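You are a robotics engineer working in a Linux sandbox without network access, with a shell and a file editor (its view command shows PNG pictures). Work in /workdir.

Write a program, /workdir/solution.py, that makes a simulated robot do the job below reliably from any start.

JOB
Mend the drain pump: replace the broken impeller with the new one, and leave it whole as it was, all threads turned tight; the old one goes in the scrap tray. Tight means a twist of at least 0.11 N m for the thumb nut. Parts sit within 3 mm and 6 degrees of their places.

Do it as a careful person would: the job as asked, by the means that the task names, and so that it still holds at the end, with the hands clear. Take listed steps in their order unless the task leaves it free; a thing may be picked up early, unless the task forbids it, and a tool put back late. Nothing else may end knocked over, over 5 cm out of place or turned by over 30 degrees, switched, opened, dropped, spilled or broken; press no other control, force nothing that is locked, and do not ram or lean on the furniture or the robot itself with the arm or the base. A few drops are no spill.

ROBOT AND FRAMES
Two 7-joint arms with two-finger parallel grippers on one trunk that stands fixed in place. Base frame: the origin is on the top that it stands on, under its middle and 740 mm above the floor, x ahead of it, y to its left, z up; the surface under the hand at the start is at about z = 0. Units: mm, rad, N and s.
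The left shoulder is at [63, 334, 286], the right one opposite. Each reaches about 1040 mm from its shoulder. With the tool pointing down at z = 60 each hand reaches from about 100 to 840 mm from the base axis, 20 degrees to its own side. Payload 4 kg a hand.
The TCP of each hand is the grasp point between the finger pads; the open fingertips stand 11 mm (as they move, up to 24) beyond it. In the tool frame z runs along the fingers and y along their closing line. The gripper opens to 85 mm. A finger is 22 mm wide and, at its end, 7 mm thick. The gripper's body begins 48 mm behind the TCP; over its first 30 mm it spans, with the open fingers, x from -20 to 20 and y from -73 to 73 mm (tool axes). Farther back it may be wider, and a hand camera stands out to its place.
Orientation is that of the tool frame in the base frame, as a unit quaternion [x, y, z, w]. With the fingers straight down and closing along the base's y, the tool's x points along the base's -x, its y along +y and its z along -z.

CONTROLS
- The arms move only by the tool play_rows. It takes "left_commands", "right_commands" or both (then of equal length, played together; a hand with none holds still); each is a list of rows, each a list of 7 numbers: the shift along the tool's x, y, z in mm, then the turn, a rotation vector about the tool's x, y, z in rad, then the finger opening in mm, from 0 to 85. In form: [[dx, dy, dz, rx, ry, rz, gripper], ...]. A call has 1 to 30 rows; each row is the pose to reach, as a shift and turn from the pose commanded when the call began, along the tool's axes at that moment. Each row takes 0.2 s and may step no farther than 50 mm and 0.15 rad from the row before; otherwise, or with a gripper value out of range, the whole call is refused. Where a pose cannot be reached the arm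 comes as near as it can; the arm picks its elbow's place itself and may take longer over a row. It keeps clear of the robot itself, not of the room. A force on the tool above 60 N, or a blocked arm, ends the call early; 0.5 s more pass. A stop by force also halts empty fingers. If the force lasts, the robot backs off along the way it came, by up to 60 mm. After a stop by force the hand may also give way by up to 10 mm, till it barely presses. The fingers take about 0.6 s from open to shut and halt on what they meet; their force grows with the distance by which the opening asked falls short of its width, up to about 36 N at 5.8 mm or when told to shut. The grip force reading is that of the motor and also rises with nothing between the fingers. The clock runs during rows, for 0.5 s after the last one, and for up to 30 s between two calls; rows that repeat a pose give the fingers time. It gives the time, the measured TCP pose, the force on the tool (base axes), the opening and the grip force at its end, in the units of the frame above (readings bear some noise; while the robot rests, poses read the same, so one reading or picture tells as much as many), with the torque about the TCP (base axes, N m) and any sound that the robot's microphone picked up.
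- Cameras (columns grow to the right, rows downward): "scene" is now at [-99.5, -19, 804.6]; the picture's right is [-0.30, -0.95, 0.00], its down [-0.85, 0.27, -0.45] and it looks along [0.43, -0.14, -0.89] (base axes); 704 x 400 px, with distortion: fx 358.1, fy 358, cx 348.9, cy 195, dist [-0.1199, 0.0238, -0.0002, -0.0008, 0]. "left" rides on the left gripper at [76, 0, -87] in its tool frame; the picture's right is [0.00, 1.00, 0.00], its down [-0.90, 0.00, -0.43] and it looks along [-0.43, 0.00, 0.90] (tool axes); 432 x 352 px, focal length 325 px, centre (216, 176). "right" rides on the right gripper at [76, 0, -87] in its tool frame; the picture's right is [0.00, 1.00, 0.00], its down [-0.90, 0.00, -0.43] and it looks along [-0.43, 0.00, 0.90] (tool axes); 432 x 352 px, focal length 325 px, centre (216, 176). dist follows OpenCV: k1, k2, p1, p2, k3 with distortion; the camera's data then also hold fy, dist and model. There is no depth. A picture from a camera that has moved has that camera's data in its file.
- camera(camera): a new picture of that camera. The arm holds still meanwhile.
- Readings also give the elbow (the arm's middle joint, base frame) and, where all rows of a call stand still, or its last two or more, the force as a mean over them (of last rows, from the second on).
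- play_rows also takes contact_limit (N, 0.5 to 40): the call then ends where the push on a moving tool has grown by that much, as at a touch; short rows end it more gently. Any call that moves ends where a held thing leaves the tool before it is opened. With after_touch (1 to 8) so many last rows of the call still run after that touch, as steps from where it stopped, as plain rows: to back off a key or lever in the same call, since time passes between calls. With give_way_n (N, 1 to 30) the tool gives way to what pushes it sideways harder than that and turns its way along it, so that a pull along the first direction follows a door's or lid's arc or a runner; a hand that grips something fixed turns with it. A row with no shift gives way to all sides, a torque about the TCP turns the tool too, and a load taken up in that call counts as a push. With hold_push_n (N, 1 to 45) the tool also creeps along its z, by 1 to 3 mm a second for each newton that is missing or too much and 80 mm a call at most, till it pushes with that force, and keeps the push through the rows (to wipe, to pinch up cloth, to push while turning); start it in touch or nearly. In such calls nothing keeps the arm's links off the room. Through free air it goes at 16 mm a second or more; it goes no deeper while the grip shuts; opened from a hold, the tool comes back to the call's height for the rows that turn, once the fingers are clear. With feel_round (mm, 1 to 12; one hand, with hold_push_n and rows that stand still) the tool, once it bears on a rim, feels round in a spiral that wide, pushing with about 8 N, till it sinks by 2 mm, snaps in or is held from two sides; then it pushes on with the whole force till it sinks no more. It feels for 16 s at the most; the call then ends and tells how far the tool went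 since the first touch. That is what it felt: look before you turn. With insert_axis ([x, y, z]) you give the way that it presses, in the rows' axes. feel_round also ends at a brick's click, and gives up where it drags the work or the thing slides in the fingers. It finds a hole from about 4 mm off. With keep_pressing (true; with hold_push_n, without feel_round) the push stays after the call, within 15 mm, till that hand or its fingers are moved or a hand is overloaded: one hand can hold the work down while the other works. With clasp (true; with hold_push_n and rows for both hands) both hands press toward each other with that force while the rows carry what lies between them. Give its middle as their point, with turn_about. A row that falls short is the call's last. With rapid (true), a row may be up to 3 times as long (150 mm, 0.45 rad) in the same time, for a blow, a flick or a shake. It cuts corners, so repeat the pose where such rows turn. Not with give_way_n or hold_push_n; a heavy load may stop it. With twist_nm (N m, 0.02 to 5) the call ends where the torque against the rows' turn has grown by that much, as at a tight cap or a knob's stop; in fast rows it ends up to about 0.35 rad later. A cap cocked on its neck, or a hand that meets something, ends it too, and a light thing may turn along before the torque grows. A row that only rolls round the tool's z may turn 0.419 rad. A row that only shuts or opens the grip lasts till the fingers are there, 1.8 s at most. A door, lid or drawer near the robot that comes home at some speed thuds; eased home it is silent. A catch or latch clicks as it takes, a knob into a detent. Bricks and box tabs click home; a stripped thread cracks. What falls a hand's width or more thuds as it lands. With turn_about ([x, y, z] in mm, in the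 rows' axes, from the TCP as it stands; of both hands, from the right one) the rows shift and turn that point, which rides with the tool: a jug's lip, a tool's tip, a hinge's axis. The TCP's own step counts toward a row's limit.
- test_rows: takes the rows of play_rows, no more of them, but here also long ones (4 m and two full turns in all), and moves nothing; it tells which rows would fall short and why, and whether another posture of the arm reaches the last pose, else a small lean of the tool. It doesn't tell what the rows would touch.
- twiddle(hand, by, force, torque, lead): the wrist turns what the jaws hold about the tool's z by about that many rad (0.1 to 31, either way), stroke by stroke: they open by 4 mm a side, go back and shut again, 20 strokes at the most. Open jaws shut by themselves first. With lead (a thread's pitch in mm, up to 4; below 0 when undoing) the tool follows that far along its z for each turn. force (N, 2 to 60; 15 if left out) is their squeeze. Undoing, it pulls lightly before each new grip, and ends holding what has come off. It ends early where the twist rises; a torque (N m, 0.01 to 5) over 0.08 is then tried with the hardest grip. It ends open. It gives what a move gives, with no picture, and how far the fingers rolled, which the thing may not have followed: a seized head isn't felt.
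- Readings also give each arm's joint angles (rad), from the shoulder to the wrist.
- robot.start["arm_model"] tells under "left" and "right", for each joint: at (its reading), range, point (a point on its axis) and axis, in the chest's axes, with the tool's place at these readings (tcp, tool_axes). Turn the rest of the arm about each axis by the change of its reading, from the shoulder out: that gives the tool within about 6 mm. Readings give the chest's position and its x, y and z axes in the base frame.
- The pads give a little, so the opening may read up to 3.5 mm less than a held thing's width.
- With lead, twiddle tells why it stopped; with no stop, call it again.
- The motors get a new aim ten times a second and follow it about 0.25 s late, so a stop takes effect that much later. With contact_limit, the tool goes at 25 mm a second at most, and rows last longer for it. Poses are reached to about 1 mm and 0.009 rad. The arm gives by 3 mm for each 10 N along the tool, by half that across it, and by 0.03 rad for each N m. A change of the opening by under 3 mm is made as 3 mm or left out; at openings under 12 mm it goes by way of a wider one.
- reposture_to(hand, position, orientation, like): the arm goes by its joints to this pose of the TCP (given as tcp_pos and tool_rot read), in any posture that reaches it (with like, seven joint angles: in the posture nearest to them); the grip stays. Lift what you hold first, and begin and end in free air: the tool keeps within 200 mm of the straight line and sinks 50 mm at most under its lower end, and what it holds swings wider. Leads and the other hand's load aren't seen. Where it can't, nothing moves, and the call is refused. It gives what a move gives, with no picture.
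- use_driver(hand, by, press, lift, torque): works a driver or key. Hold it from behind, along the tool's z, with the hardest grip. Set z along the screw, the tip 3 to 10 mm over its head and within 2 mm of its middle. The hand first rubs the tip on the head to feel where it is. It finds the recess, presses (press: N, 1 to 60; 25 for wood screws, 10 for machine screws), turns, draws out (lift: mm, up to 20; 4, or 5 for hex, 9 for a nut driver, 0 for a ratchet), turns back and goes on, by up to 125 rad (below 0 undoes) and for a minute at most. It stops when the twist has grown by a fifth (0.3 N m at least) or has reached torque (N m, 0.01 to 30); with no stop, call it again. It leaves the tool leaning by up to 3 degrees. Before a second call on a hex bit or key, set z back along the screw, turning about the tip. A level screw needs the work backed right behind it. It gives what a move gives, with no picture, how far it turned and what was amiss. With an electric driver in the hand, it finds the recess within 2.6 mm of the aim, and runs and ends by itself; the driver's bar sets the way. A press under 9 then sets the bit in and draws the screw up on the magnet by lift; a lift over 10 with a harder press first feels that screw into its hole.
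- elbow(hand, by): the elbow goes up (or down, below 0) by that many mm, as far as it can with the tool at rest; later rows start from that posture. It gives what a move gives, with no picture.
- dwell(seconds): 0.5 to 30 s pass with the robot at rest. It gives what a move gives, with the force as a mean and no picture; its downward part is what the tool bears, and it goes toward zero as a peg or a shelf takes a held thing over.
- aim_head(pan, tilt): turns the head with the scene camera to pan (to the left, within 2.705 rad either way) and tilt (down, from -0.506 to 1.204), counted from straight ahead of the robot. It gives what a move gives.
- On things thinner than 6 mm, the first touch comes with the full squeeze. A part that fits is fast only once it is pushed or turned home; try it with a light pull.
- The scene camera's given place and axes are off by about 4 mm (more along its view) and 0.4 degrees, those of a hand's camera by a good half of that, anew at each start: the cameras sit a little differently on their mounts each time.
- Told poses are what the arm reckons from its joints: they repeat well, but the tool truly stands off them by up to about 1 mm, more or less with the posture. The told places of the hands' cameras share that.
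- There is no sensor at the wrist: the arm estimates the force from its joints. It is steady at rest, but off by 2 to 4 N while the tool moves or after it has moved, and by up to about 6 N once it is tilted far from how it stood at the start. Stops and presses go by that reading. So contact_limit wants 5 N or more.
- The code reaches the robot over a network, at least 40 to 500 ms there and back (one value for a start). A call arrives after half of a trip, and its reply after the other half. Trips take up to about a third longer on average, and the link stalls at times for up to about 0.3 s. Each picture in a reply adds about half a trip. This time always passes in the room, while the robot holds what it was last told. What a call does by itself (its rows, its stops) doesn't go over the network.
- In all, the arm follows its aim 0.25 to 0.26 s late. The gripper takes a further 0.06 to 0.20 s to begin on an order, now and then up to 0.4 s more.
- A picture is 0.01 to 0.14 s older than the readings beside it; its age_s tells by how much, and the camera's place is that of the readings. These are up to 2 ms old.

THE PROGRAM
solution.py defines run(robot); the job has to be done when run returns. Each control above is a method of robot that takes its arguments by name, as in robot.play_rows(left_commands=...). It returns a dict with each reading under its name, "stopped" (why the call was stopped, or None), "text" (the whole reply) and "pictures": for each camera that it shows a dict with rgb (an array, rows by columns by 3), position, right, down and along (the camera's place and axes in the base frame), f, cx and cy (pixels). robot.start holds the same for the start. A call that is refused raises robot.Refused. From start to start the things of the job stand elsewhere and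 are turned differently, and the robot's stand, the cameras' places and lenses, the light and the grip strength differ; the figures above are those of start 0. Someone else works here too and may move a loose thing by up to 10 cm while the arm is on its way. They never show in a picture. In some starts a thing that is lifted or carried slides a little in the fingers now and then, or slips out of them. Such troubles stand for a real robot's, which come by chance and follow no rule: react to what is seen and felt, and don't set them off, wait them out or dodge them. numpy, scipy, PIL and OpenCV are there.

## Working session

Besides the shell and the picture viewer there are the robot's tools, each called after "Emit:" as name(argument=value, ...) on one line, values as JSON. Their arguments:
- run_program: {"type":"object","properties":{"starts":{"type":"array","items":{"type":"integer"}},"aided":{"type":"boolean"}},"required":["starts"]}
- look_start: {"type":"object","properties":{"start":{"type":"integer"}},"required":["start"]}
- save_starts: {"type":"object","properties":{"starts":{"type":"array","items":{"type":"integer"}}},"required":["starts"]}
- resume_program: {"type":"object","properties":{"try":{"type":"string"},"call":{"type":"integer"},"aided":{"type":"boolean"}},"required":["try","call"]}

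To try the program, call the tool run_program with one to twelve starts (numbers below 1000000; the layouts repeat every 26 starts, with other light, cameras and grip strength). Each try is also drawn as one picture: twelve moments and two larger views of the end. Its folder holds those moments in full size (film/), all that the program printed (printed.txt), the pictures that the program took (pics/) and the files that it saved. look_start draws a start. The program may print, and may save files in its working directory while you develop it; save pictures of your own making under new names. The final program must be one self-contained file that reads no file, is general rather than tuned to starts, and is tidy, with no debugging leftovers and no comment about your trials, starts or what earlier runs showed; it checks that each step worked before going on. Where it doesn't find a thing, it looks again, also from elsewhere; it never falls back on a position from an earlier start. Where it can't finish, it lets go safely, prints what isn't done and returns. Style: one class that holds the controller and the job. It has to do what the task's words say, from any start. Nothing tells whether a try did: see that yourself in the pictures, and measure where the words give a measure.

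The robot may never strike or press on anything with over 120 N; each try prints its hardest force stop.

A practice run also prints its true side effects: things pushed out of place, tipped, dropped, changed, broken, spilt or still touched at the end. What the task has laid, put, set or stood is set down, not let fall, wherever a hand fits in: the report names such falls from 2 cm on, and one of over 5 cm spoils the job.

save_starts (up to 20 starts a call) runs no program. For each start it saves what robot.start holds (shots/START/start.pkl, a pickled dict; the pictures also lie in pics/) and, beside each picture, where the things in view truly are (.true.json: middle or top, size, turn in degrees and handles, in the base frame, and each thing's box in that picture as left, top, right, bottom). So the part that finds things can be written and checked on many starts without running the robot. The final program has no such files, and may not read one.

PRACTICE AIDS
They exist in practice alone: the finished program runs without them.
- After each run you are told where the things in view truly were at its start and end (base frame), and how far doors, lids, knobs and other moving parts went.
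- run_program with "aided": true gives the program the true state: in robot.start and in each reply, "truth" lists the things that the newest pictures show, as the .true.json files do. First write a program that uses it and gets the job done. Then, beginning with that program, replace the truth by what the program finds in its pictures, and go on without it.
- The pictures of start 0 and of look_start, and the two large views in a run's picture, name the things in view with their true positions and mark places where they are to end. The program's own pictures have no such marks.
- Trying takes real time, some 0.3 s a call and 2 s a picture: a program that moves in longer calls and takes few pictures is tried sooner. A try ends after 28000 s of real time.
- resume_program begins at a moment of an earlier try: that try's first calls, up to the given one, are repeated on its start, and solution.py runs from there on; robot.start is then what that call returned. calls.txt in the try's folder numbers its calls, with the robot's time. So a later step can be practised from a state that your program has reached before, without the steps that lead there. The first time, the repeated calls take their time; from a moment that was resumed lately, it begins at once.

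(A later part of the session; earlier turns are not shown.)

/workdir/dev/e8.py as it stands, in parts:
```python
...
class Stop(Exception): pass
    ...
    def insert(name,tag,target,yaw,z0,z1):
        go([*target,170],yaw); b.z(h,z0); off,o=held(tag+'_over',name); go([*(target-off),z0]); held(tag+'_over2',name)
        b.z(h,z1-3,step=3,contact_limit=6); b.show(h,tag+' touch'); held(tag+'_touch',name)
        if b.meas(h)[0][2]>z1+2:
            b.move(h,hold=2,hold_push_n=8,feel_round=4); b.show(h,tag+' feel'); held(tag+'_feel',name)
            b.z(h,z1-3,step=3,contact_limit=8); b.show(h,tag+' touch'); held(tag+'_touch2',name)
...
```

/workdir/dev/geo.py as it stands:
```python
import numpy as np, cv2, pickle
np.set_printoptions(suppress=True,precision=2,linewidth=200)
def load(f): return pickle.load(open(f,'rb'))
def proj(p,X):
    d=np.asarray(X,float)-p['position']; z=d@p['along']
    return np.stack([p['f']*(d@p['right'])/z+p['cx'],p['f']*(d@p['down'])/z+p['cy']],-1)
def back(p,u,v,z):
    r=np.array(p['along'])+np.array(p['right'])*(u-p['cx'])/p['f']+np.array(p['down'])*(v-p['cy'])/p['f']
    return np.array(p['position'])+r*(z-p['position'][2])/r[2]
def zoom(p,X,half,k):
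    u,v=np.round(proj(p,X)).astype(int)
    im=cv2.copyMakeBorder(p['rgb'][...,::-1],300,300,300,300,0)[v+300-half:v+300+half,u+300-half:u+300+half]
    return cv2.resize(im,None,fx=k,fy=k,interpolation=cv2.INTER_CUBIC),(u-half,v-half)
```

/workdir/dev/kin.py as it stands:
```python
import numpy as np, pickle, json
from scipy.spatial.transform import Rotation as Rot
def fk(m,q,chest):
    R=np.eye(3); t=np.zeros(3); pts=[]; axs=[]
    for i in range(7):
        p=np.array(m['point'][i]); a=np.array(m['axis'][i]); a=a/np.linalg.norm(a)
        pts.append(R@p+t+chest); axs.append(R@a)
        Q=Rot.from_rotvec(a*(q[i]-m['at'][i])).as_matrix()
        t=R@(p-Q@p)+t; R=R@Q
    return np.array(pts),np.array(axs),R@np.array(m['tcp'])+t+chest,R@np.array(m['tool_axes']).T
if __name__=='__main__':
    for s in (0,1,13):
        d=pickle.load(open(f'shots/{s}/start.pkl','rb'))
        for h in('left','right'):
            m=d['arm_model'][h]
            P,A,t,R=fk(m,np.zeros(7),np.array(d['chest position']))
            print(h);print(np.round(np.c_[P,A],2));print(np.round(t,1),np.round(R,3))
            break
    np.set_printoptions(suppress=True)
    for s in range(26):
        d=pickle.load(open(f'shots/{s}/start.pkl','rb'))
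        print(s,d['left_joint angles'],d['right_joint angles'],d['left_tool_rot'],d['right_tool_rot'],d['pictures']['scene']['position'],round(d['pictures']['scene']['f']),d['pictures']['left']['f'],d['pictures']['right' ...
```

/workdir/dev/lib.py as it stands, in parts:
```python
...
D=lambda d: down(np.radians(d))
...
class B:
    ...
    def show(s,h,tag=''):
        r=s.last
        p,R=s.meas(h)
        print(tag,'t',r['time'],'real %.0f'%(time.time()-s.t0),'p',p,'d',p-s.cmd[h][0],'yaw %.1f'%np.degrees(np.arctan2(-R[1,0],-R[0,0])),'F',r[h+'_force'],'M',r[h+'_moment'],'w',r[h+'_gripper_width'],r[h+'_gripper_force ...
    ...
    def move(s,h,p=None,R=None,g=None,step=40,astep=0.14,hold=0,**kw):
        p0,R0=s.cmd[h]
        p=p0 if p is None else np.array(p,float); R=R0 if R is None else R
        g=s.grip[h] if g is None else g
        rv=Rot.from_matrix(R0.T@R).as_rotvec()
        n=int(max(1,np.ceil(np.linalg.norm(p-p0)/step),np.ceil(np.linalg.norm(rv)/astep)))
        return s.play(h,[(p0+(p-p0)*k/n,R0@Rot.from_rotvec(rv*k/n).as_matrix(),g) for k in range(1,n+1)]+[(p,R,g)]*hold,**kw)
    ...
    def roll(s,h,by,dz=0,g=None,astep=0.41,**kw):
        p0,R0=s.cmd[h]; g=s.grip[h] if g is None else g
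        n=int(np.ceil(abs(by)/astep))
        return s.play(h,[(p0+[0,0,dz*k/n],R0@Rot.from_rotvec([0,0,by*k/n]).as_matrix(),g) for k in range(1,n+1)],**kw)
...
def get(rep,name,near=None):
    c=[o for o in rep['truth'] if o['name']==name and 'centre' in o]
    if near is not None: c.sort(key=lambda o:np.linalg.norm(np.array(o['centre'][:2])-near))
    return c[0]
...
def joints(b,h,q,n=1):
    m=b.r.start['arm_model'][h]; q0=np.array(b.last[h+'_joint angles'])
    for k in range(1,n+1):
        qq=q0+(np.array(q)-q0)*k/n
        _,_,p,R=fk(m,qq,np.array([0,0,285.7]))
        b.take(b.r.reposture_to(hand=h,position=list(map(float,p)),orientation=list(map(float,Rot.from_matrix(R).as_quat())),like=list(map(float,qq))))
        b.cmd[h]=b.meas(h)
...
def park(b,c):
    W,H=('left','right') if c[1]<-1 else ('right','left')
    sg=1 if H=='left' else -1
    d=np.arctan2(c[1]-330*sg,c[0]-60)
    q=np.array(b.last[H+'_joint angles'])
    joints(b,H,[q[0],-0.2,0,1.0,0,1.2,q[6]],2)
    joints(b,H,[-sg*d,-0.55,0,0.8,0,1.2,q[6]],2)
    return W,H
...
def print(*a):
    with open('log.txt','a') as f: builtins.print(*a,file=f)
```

View /workdir/dev/m0.png

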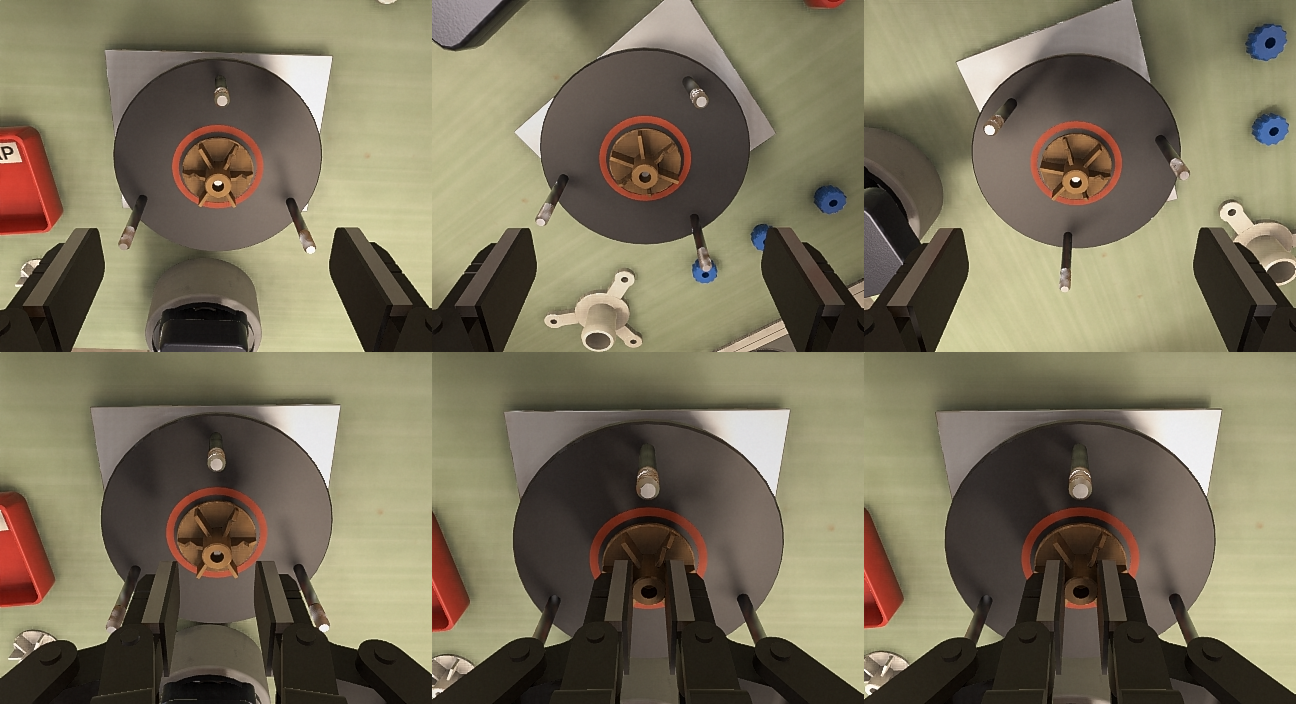

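```bash
cd /workdir; python3 - <<'E'
import cv2,numpy as np,sys
sys.path.insert(0,'dev')
from geo import *
ims=[]
for s,c in ((7,(166,-4)),(33,(164,-1))):
  row=[]
  for k in ['open0','open1','open2','open3']:
    p=load(f'runs/010_start{s}/{k}.pkl'); row.append(zoom(p,[*c,76],54,3)[0])
  ims.append(np.hstack(row))
cv2.imwrite('dev/m0.png',np.vstack(ims))
ims=[cv2.imread(f'runs/003_start0/leaf{k}.png') for k in range(6)]
cv2.imwrite('dev/m1.png',np.vstack([np.hstack(ims[:3]),np.hstack(ims[3:])]))
E
```

```text
(no output)
```

View /workdir/dev/m0.png

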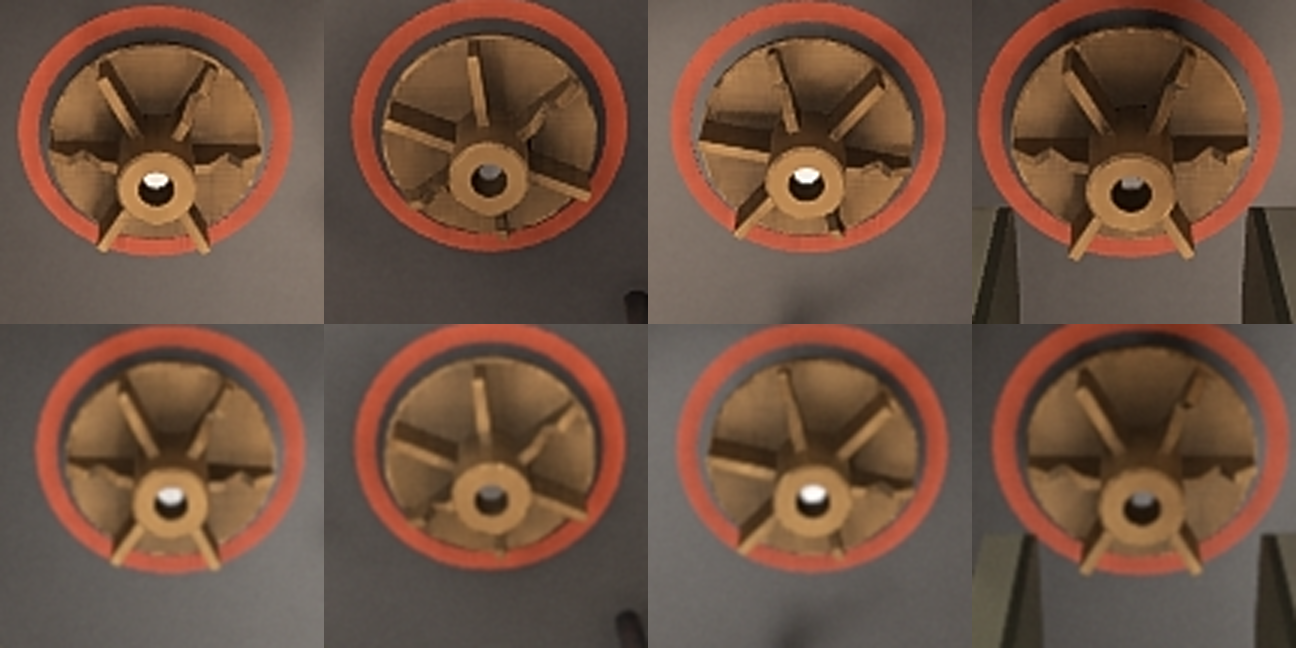

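View /workdir/dev/m1.png

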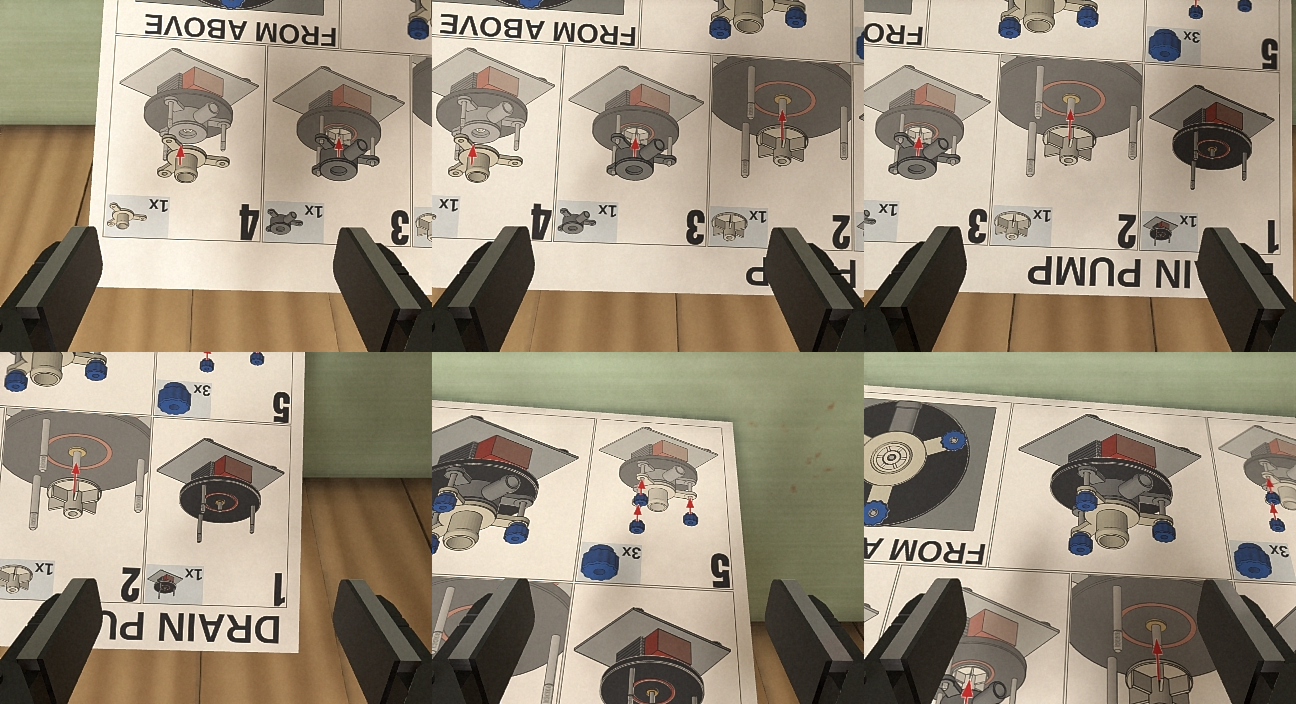

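```bash
cd /workdir; python3 - <<'E'
import cv2,numpy as np
a=cv2.imread('runs/003_start0/leaf2.png')[60:200,135:275]
b=cv2.imread('runs/003_start0/leaf5.png')[212:352,220:360]
c=cv2.imread('runs/003_start0/leaf3.png')[40:180,10:150]
cv2.imwrite('dev/m0.png',np.hstack([cv2.resize(x[::-1,::-1],None,fx=3.4,fy=3.4,interpolation=cv2.INTER_CUBIC) for x in (a,b,c)]))
E
cat runs/010_start7/calls.txt | tail -32 | cut -c1-200
```

```text
188 450.4 s play_rows
189 450.7 s camera
190 452.6 s play_rows
191 452.9 s camera
192 456.4 s play_rows
193 456.6 s camera
194 457.7 s play_rows
195 460.3 s play_rows
196 461.7 s play_rows
197 462.0 s camera
198 464.2 s play_rows
199 465.4 s play_rows
200 466.8 s play_rows
201 467.0 s camera
202 468.3 s play_rows
203 471.7 s play_rows
204 471.9 s camera
205 476.4 s play_rows
206 476.6 s camera
207 479.4 s play_rows
208 479.6 s camera
209 483.0 s play_rows
210 483.3 s camera
211 485.6 s play_rows
212 487.0 s play_rows
213 487.4 s camera
214 488.8 s play_rows
215 489.2 s camera
216 490.7 s play_rows
217 490.9 s camera
218 492.0 s play_rows
219 493.2 s play_rows
```

View /workdir/dev/m0.png

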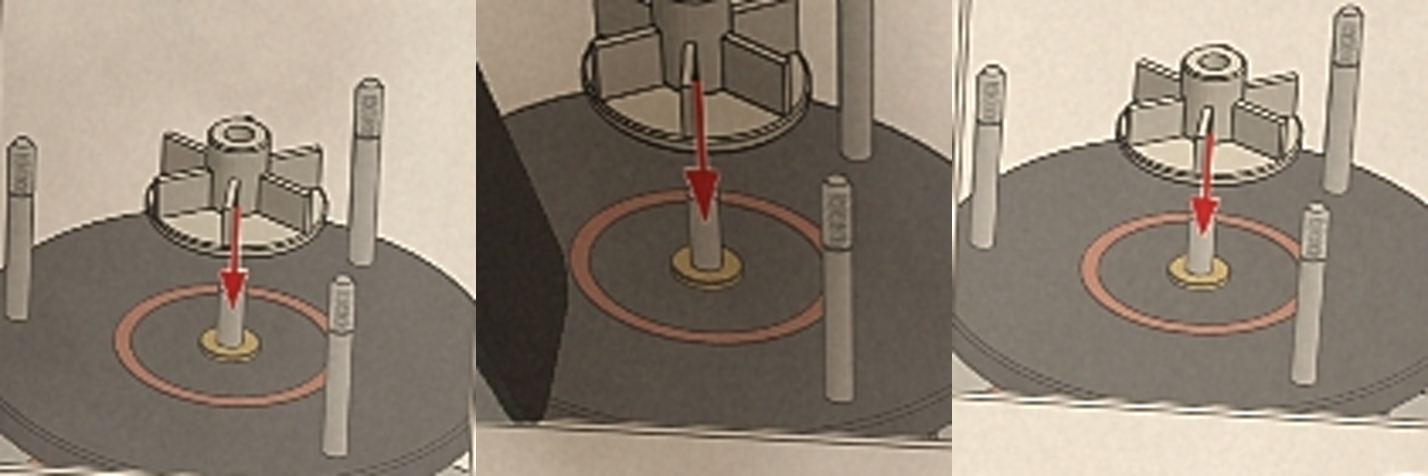

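```bash
cd /workdir; python3 - <<'E'
import cv2,numpy as np
def sheet(n,out,d='runs/010_start7'):
    ims=[cv2.imread(f'{d}/{k}.png') for k in n]
    cv2.imwrite(out,np.vstack([np.hstack(ims[i:i+3]) for i in range(0,len(ims),3)]))
sheet(['nonuts1','cover_pre','cover_held','cover_held2','cover_laid','nocover0','ch_pre','ch_held','ch_held2'],'dev/m0.png')
sheet(['ch_laid','before0','held0','held0b','laid0','before2'],'dev/m1.png')
E
```

```text
(no output)
```

View /workdir/dev/m0.png

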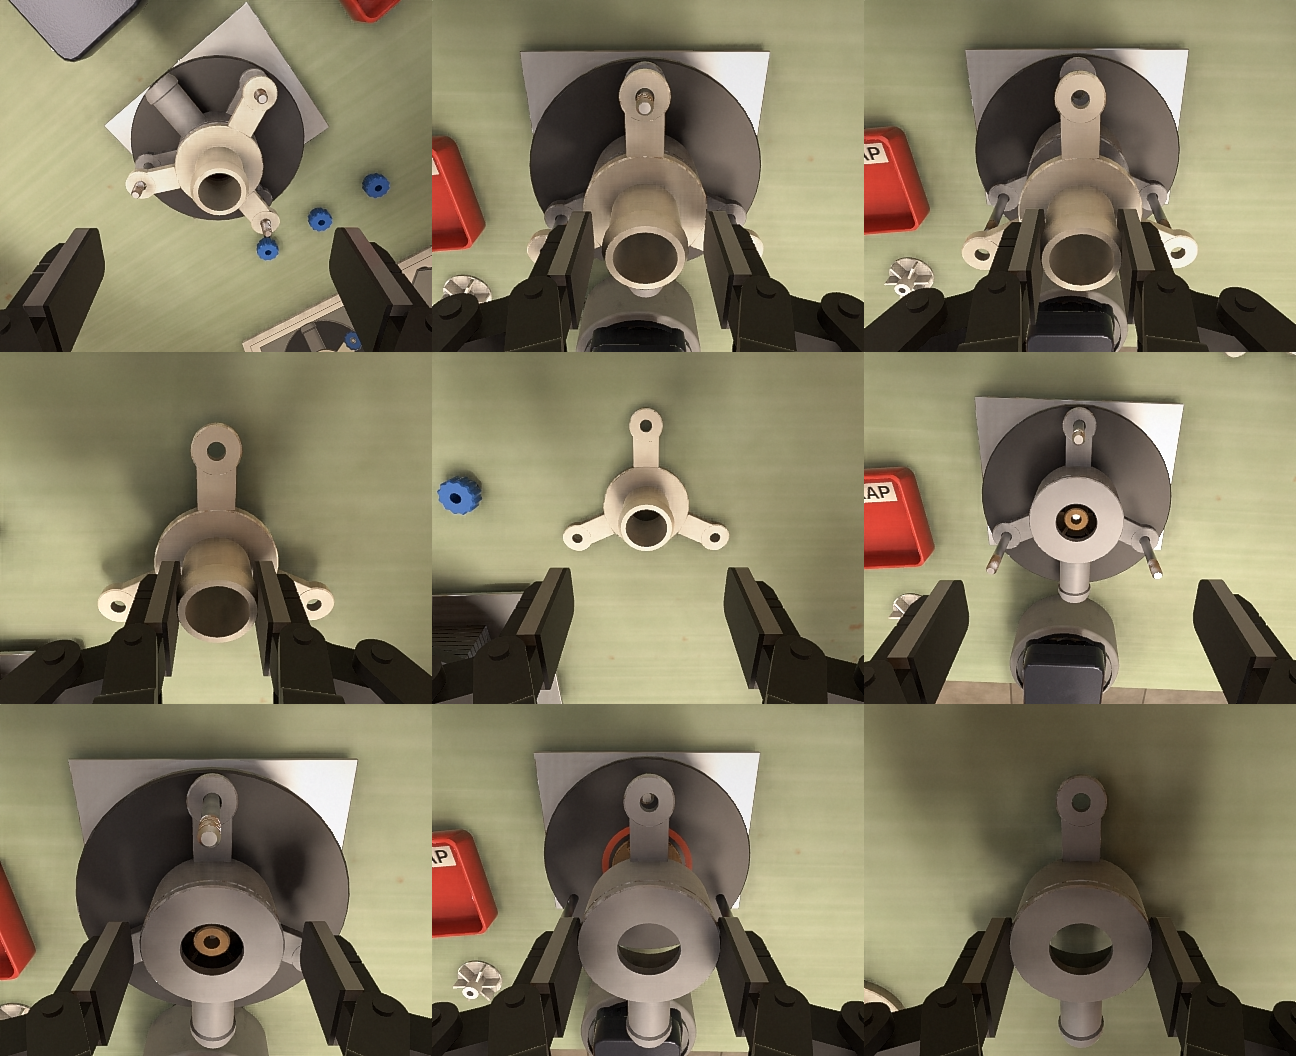

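View /workdir/dev/m1.png

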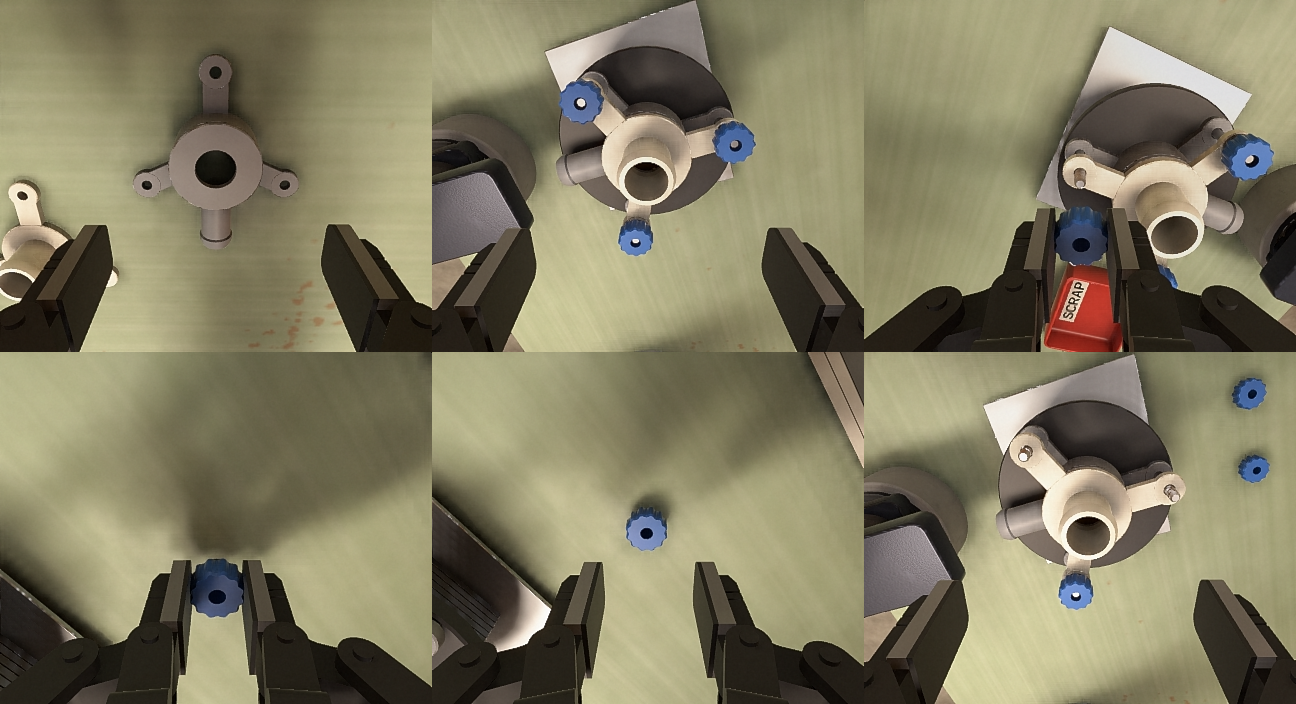

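```bash
cd /workdir; python3 - <<'E'
import cv2,numpy as np,json,glob
S=[0,1,2,3,8,10,11,12,13,20]
ims=[cv2.putText(cv2.imread(f'runs/007_start{s}/head0.png'),str(s),(5,25),0,0.9,(0,255,255),2) for s in S]
cv2.imwrite('dev/m0.png',np.vstack([np.hstack(ims[i:i+2]) for i in range(0,len(ims),2)]))
sz=set()
for f in glob.glob('shots/*/pics/*.true.json'):
    d=json.load(open(f)); L=d if isinstance(d,list) else d.get('things',d)
    for o in L: sz.add((o['name'],tuple(o.get('size',()))))
print(sorted(sz))
E
```

```text
[('broken impeller', (41.0, 41.0, 21.0)), ('inlet cover', (110.0, 90.0, 36.0)), ('leaflet', (420.0, 193.0, 265.0)), ('new impeller', (41.0, 41.0, 21.0)), ('pump chamber', (110.0, 120.0, 28.0)), ('pump motor', (150.0, 122.0, 109.0)), ('scrap tray', (94.0, 74.0)), ('scrap tray', (100.0, 80.0, 26.0)), ('thumb nut', (21.0, 21.0, 16.0))]
```

View /workdir/dev/m0.png

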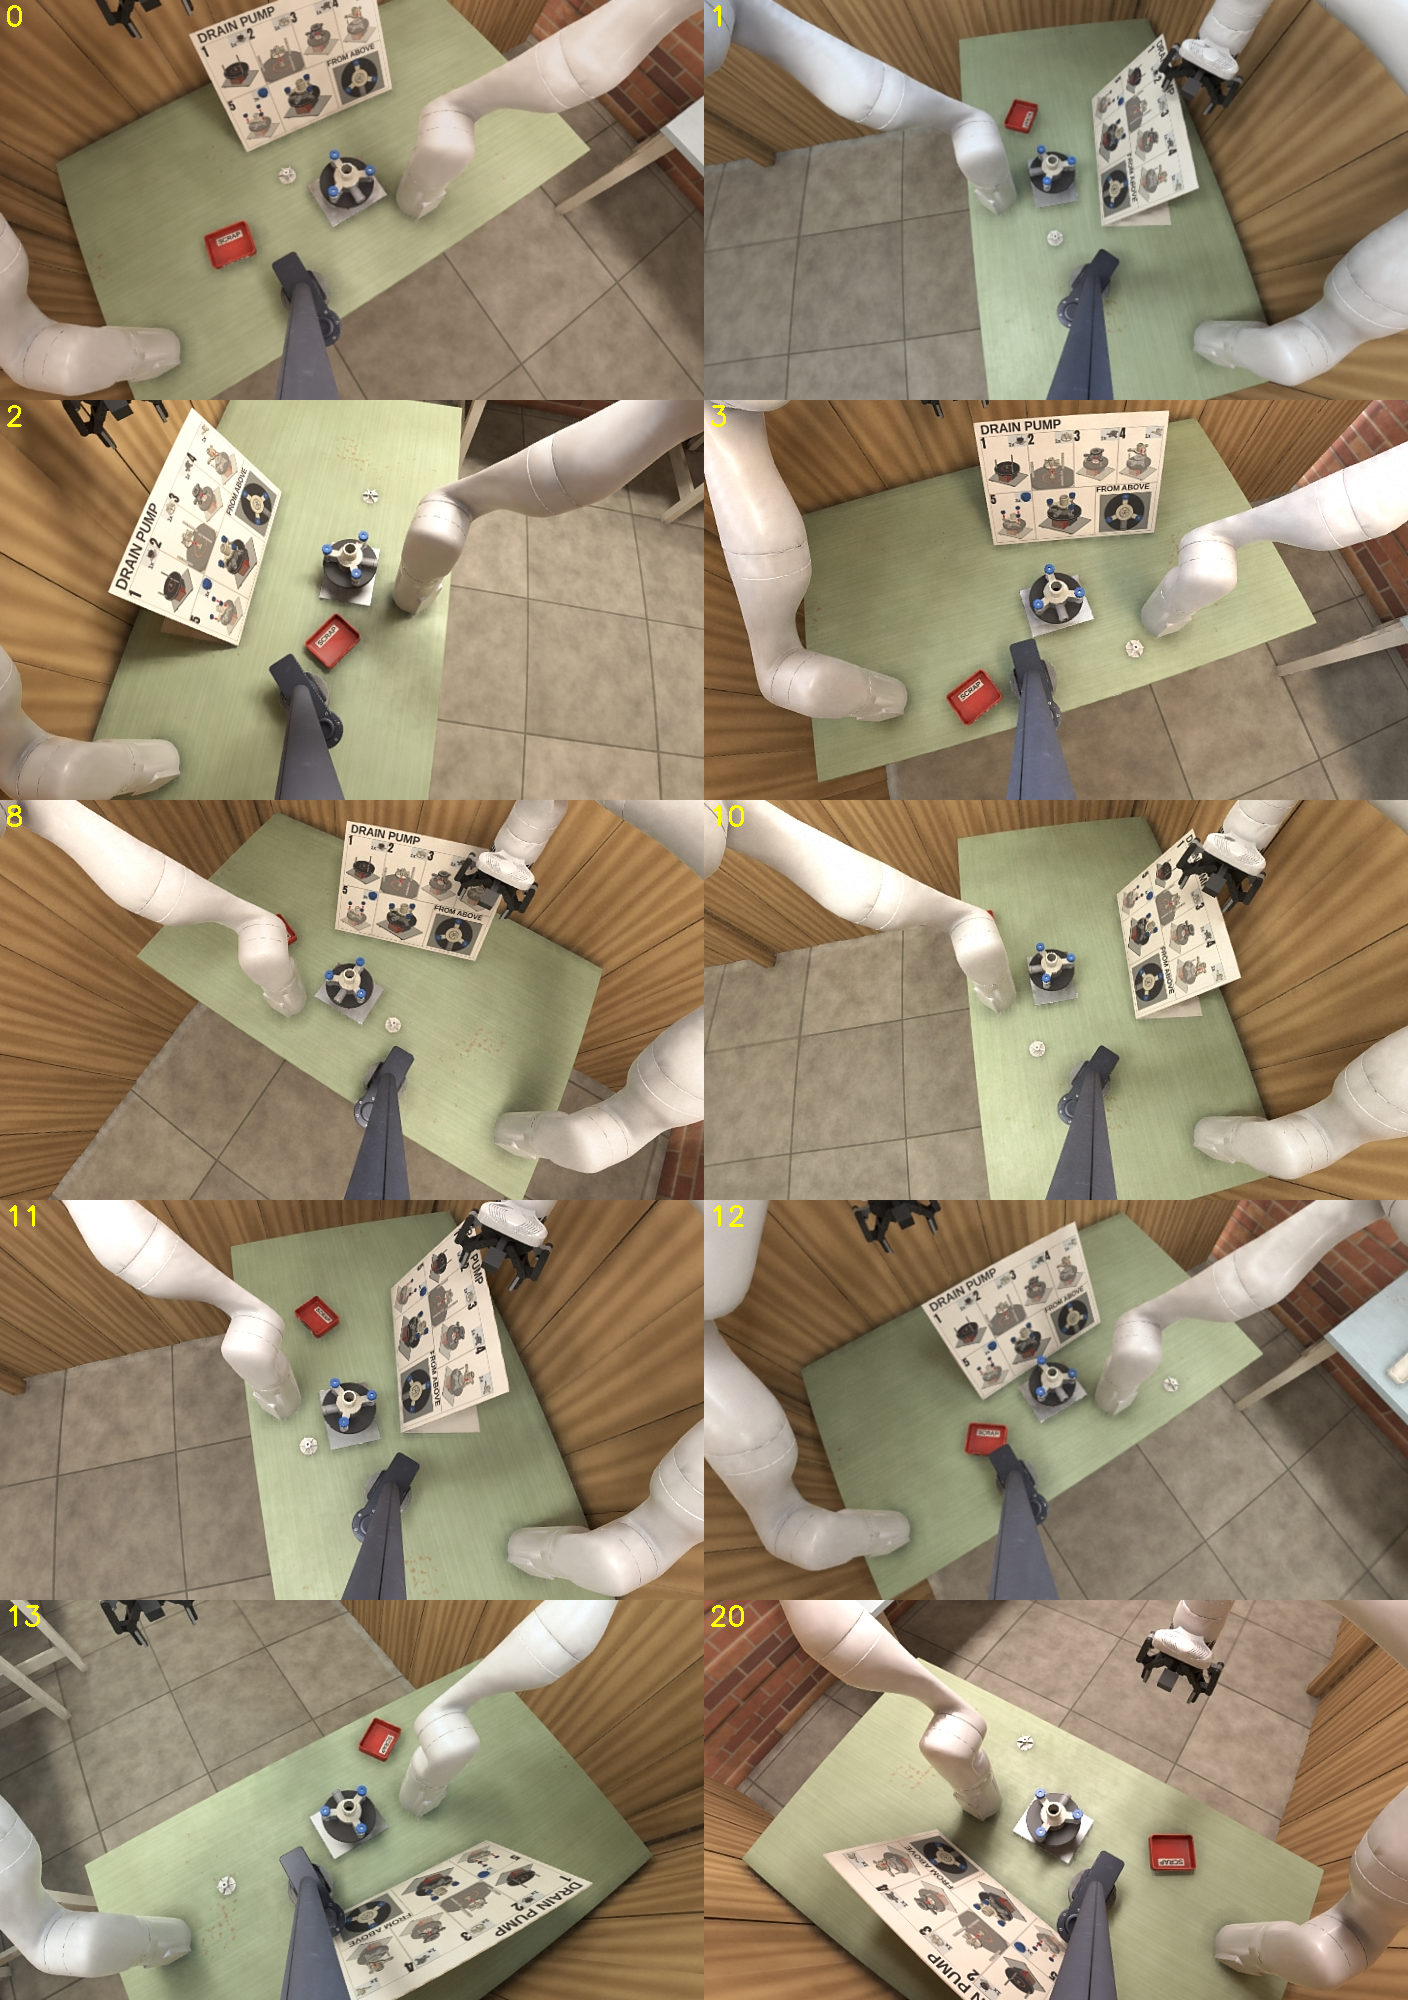

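```bash
cd /workdir; python3 - <<'E'
import sys; sys.path.insert(0,'dev')
from kin import *
np.set_printoptions(suppress=True,precision=2,linewidth=200)
for s in (0,13):
  d=pickle.load(open(f'shots/{s}/start.pkl','rb'))
  print(d['chest position'],d['chest axes'])
  for h in('left','right'):
    m=d['arm_model'][h]
    P,A,t,R=fk(m,np.zeros(7),np.array(d['chest position']))
    print(h,m.keys());print(np.c_[P,A]);print(t,R.round(3).tolist(),m['range'])
  print([k for k in d], [k for k in d['pictures']['scene']])
E
python3 - <<'E'
import cv2,numpy as np,glob
n=sorted(glob.glob('/workdir/runs/004_start0/room*.png')); print(n)
ims=[cv2.imread(k) for k in n]; print([i.shape for i in ims])
ims=[cv2.resize(i,(432,352)) for i in ims]
while len(ims)%3: ims.append(ims[0]*0)
cv2.imwrite('/workdir/dev/m0.png',np.vstack([np.hstack(ims[i:i+3]) for i in range(0,len(ims),3)]))
E
```

```text
[-0.0, -0.0, 285.7] [[1.0, 0.0004, 0.0], [-0.0004, 1.0, 0.0], [0.0, 0.0, 1.0]]
left dict_keys(['at', 'range', 'point', 'axis', 'slides', 'tcp', 'tool_axes'])
[[  60.    330.    157.4     0.      0.     -1.  ]
 [  60.06  335.36  285.7    -0.      1.      0.  ]
 [  59.98  341.71  496.1    -0.      0.      1.  ]
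 [  59.98  335.42  706.44   -0.      1.     -0.  ]
 [  59.91  329.05  914.88   -0.     -0.      1.  ]
 [  60.01  328.8  1020.82   -0.      1.     -0.  ]
 [  60.02  328.6  1188.22    0.     -0.      1.  ]]
[  60.08  328.53 1330.32] [[-1.0, 0.0, 0.0], [-0.0, -1.0, -0.0], [0.0, -0.0, 1.0]] [[-3.05433, 3.05433], [-2.19911, 2.19911], [-3.05433, 3.05433], [0.03491, 2.53073], [-3.05433, 3.05433], [-2.04204, 2.04204], [-3.05433, 3.05433]]
right dict_keys(['at', 'range', 'point', 'axis', 'slides', 'tcp', 'tool_axes'])
[[  60.   -330.    157.4     0.      0.      1.  ]
 [  60.01 -335.4   285.7    -0.      1.      0.  ]
 [  59.97 -341.7   496.06   -0.      0.     -1.  ]
 [  60.05 -335.34  706.47   -0.      1.     -0.  ]
 [  60.03 -328.92  914.9    -0.      0.     -1.  ]
 [  60.03 -328.75 1020.87   -0.      1.     -0.  ]
 [  60.08 -328.57 1188.37    0.     -0.     -1.  ]]
[  60.08 -328.52 1330.37] [[-1.0, 0.0, -0.0], [-0.0, -1.0, 0.0], [-0.0, 0.0, 1.0]] [[-3.05433, 3.05433], [-2.19911, 2.19911], [-3.05433, 3.05433], [0.03491, 2.53073], [-3.05433, 3.05433], [-2.04204, 2.04204], [-3.05433, 3.05433]]
['stopped', 'text', 'time', 'left_tcp_pos', 'left_tool_rot', 'left_force', 'left_moment', 'left_gripper_width', 'left_gripper_force', 'left_joint angles', 'left_elbow', 'right_tcp_pos', 'right_tool_rot', 'right_force', 'right_moment', 'right_gripper_width', 'right_gripper_force', 'right_joint angles', 'right_elbow', 'chest position', 'chest axes', 'head pan, tilt', 'pictures', 'arm_model'] ['position', 'right', 'down', 'along', 'f', 'cx', 'cy', 'fy', 'dist', 'model', 'age_s', 'rgb']
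[-0.0, 0.1, 285.7] [[1.0, -0.0002, 0.0], [0.0002, 1.0, 0.0], [0.0, 0.0, 1.0]]
left dict_keys(['at', 'range', 'point', 'axis', 'slides', 'tcp', 'tool_axes'])
[[  60.    330.1   157.4     0.      0.     -1.  ]
 [  59.98  335.43  285.7     0.      1.      0.  ]
 [  59.98  341.9   496.15    0.      0.      1.  ]
 [  60.06  335.5   706.49    0.      1.      0.  ]
 [  60.03  329.06  914.9     0.     -0.      1.  ]
 [  60.1   328.88 1020.86    0.      1.      0.  ]
 [  60.15  328.73 1188.26   -0.      0.      1.  ]]
[  60.21  328.74 1330.36] [[-1.0, -0.0, -0.0], [0.0, -1.0, 0.0], [-0.0, 0.0, 1.0]] [[-3.05433, 3.05433], [-2.19911, 2.19911], [-3.05433, 3.05433], [0.03491, 2.53073], [-3.05433, 3.05433], [-2.04204, 2.04204], [-3.05433, 3.05433]]
right dict_keys(['at', 'range', 'point', 'axis', 'slides', 'tcp', 'tool_axes'])
[[  60.   -329.9   157.4     0.      0.      1.  ]
 [  60.04 -335.3   285.7     0.      1.      0.  ]
 [  60.   -341.66  496.14   -0.      0.     -1.  ]
 [  60.   -335.3   706.49    0.      1.      0.  ]
 [  60.03 -328.88  914.94   -0.     -0.     -1.  ]
 [  60.   -328.76 1020.85    0.      1.      0.  ]
 [  60.01 -328.59 1188.35    0.      0.     -1.  ]]
[  60.09 -328.55 1330.35] [[-1.0, -0.0, -0.0], [0.0, -1.0, -0.0], [-0.0, -0.0, 1.0]] [[-3.05433, 3.05433], [-2.19911, 2.19911], [-3.05433, 3.05433], [0.03491, 2.53073], [-3.05433, 3.05433], [-2.04204, 2.04204], [-3.05433, 3.05433]]
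['stopped', 'text', 'time', 'left_tcp_pos', 'left_tool_rot', 'left_force', 'left_moment', 'left_gripper_width', 'left_gripper_force', 'left_joint angles', 'left_elbow', 'right_tcp_pos', 'right_tool_rot', 'right_force', 'right_moment', 'right_gripper_width', 'right_gripper_force', 'right_joint angles', 'right_elbow', 'chest position', 'chest axes', 'head pan, tilt', 'pictures', 'arm_model'] ['position', 'right', 'down', 'along', 'f', 'cx', 'cy', 'fy', 'dist', 'model', 'age_s', 'rgb']
['/workdir/runs/004_start0/room0.png', '/workdir/runs/004_start0/room1.png', '/workdir/runs/004_start0/room2.png', '/workdir/runs/004_start0/room3.png', '/workdir/runs/004_start0/room4.png']
[(400, 704, 3), (400, 704, 3), (400, 704, 3), (400, 704, 3), (400, 704, 3)]
```

View /workdir/runs/010_start7/film/11_493s.png

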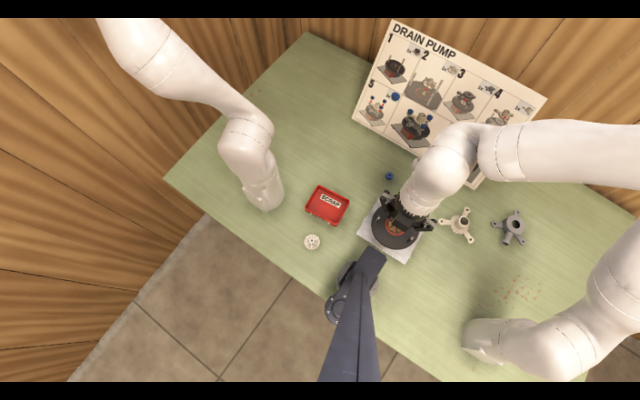

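```bash
cd /workdir; python3 - <<'E'
import cv2,numpy as np,sys
sys.path.insert(0,'dev')
from geo import *
n=['nocover0','nocover1','nocover2','before0','before2','open1']
ims=[]
for k in n:
    p=load(f'runs/010_start7/{k}.pkl'); im=cv2.resize(p['rgb'][...,::-1],None,fx=1.2,fy=1.2)
    im=np.clip(255*(im/255.)**0.6,0,255).astype(np.uint8)
    a=np.linspace(0,2*np.pi,60)
    for r,z,c in((50,0,(0,255,0)),(50,50,(0,255,255))):
        uv=proj(p,np.c_[r*np.cos(a),r*np.sin(a),z+0*a])*1.2
        for u in uv: cv2.circle(im,tuple(int(x) for x in u),1,c,-1)
    for X in ([40,20,100],[40,-20,100]): cv2.circle(im,tuple(int(x) for x in proj(p,X)*1.2),2,(0,0,255),-1)
    ims.append(im); print(k,np.array(p['position']))
cv2.imwrite('dev/m0.png',np.vstack([np.hstack(ims[:3]),np.hstack(ims[3:])]))
E
```

```text
nocover0 [242.1  -0.9 258.9]
nocover1 [188.1  68.1 259.5]
nocover2 [105.6  40.3 259.8]
before0 [182.9  72.3 277.5]
before2 [182.5  72.8 277.3]
open1 [107.8  42.1 238.3]
```

View /workdir/dev/m0.png

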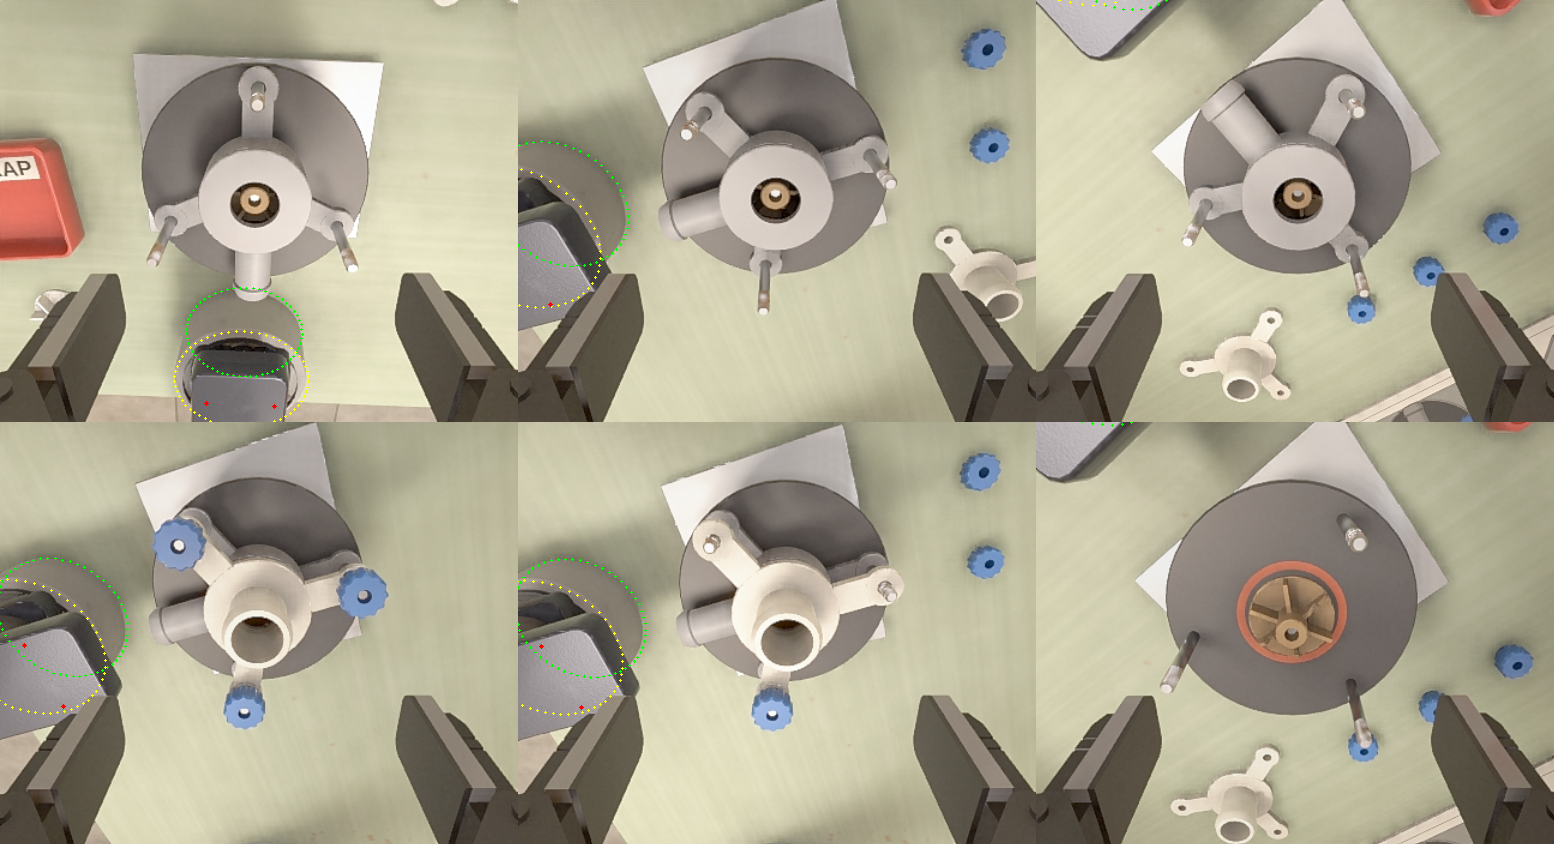

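```bash
cd /workdir; cat >> dev/lib.py <<'E'
def lean(yaw,az,th):
    "tool down at yaw, its wrist leant by th toward az (degrees)"
    az,th=np.radians([az,th])
    return Rot.from_rotvec(th*np.array([-np.sin(az),np.cos(az),0])).as_matrix()@D(yaw)
def ik(h,p,R):
    sg=1 if h=='left' else -1
    w=np.array(p)-309.5*R[:,2]-[60,330*sg,285.7]; az=np.arctan2(w[1],w[0]); r=np.hypot(*w[:2]); d=np.linalg.norm(w)
    L1,L2=420.8,314.3
    q4=np.pi-np.arccos((L1**2+L2**2-d*d)/(2*L1*L2)); q2=np.arctan2(r,w[2])-np.arccos((L1**2+d*d-L2**2)/(2*L1*d))
    M=Rot.from_euler('ZY',[az,q2+q4]).as_matrix().T@R@np.diag([-1,-1,1.])
    a,b_,c=Rot.from_matrix(M).as_euler('ZYZ')
    return np.array([-sg*az,q2,0,q4,sg*a,b_,sg*c])
def rowsfor(b,h,poses):
    a,A=b.cmd[h]; rows=[]; prev=np.zeros(3)
    for q,Q,g in poses:
        rv=Rot.from_matrix(A.T@Q).as_rotvec(); n=np.linalg.norm(rv)
        if n>1e-6: rv=min((rv*(1+k*2*np.pi/n) for k in(-2,-1,0,1,2)),key=lambda v:np.linalg.norm(v-prev))
        prev=rv
        rows.append(list(map(float,[*(A.T@(np.array(q)-a)),*rv,g])))
    return rows
def repost(b,h,p,R,n=2):
    joints(b,h,ik(h,p,R),n); b.move(h,p,R)
E
cat > dev/e9.py <<'E'
import re
def run(robot):
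    b=B(robot); out=[]
    def first(t):
        m=re.search(r'fall short: row (\d+)',t); return int(m.group(1))-1 if m else None
    h='right'; H='left'
    repost(b,h,[330,0,400],D(200)); b.show(h,'ready'); print(b.last['right_joint angles'],ik(h,*b.cmd[h]))
    for g in (0,60):
      b.move(h,g=g)
      for d in (0,45,90):
        u=np.array([np.cos(np.radians(d)),np.sin(np.radians(d))])
        for z in (40,100,170,250,330):
          for dy in ((0,90) if g==0 else (90,)):
            R=D(d+180+dy*(1 if d<45 else -1))
            P=[([220,0,400],R,g),([*(u*160+[30,0]),400],R,g),([*(u*170),z],R,g)]+[([*(u*(170-5*k)),z],R,g) for k in range(1,28)]
            t=robot.test_rows(right_commands=rowsfor(b,h,P))['text']; k=first(t)
            print('mast',g,d,z,dy,k,None if k is None else 170-5*(k-2),t[t.find('('):][:90])
            out.append(('mast',g,P,k,t))
    b.move(h,g=14); b.move(h,[330,-150,400])
    repost(b,H,[330,280,380],D(170)); b.move(H,g=0); b.show(H,'ready'); print(b.last['left_joint angles'],ik(H,*b.cmd[H]))
    rng=np.random.default_rng(1); c=np.array([330,0,102.5])
    for i in range(60):
        az=rng.uniform(20,100); th=rng.uniform(20,60); yh=az+rng.choice([90,135,180,225,270]); yw=rng.uniform(90,370)
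        if not 25<(yh+20)%360<335: continue
        u=np.array([np.cos(np.radians(az)),np.sin(np.radians(az)),0]); R=lean(yh,az,th); Rw=D(yw)
        tip=lambda r: c+u*r+[0,0,-40]-24*R[:,2]
        PW=[([330,-100,300],D(200+(yw-200)/2),14),([330,0,200],Rw,14)]+[(c,Rw,14)]*28
        PH=[([330,280,300],D(170+((yh+20)%360-190)/2),0),(tip(230)+[0,0,100],R,0),(tip(200),R,0)]+[(tip(150-5*k),R,0) for k in range(27)]
        t=robot.test_rows(right_commands=rowsfor(b,h,PW),left_commands=rowsfor(b,H,PH))['text']; k=first(t)
        print('two az %.0f th %.0f yh %.0f yw %.0f'%(az,th,yh-az,yw-az),k,None if k is None else 150-5*(k-3),t[t.find('('):][:90])
        out.append(('two',PW,PH,k,t))
    pickle.dump(out,open('probe.pkl','wb'))
    park(b,[160,0])
    b.move(h,[330,-150,400],D(230)); b.move(h,[160,0,400]); b.move(h,[160,0,200],D(253))
    for span in (4.7,3.0):
        b.roll(h,span/2); b.show(h,'s0')
        for k in range(2):
            for j in range(4): b.roll(h,-span/4); b.show(h,'  part')
            b.roll(h,span); b.show(h,'back'); b.roll(h,-span); b.show(h,'fwd'); b.roll(h,span); b.show(h,'back')
        b.roll(h,-span/2)
E
cat dev/lib.py dev/e9.py > solution.py; python3 -c "import solution"
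```

```text
(no output)
```

Emit:
run_program(starts=[7])

```text
start 7: the program ran to its end; ended at 149 s after 144 calls; force stops 0; side effects: none; picture: runs/011_start7/film.png
truly, at the start (base frame, mm): new impeller middle [22.0, 151.0, 11.0], turned -27.0 degrees; pump chamber middle [160.0, 0.0, 76.0], turned -90.0 degrees; inlet cover middle [174.0, 0.0, 108.0], turned -90.0 degrees; thumb nut middle [210.0, 0.0, 104.0], turned -90.0 degrees; thumb nut middle [139.0, 45.0, 104.0], turned -90.0 degrees; thumb nut middle [139.0, -45.0, 104.0], turned -90.0 degrees; scrap tray top [124.0, 174.0, 4.0], turned -84.0 degrees; leaflet middle [502.0, 67.0, 133.0], turned -90.0 degrees; pump motor middle [160.0, 0.0, 55.0], turned -90.0 degrees; scrap tray middle [124.0, 174.0, 13.0], turned -84.0 degrees
truly, at the end (base frame, mm): new impeller middle [22.0, 151.0, 11.0], turned -27.0 degrees; pump chamber middle [160.0, 0.0, 76.0], turned -90.0 degrees; inlet cover middle [174.0, 0.0, 108.0], turned -90.0 degrees; thumb nut middle [210.0, 0.0, 104.0], turned -90.0 degrees; thumb nut middle [139.0, 45.0, 104.0], turned -90.0 degrees; thumb nut middle [139.0, -45.0, 104.0], turned -90.0 degrees; broken impeller middle [160.0, 0.0, 74.0], turned -90.0 degrees; scrap tray top [124.0, 174.0, 4.0], turned -84.0 degrees; pump motor middle [160.0, 0.0, 55.0], turned -90.0 degrees; scrap tray middle [124.0, 174.0, 13.0], turned -84.0 degrees; leaflet middle [502.0, 67.0, 133.0], turned -90.0 degrees
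```

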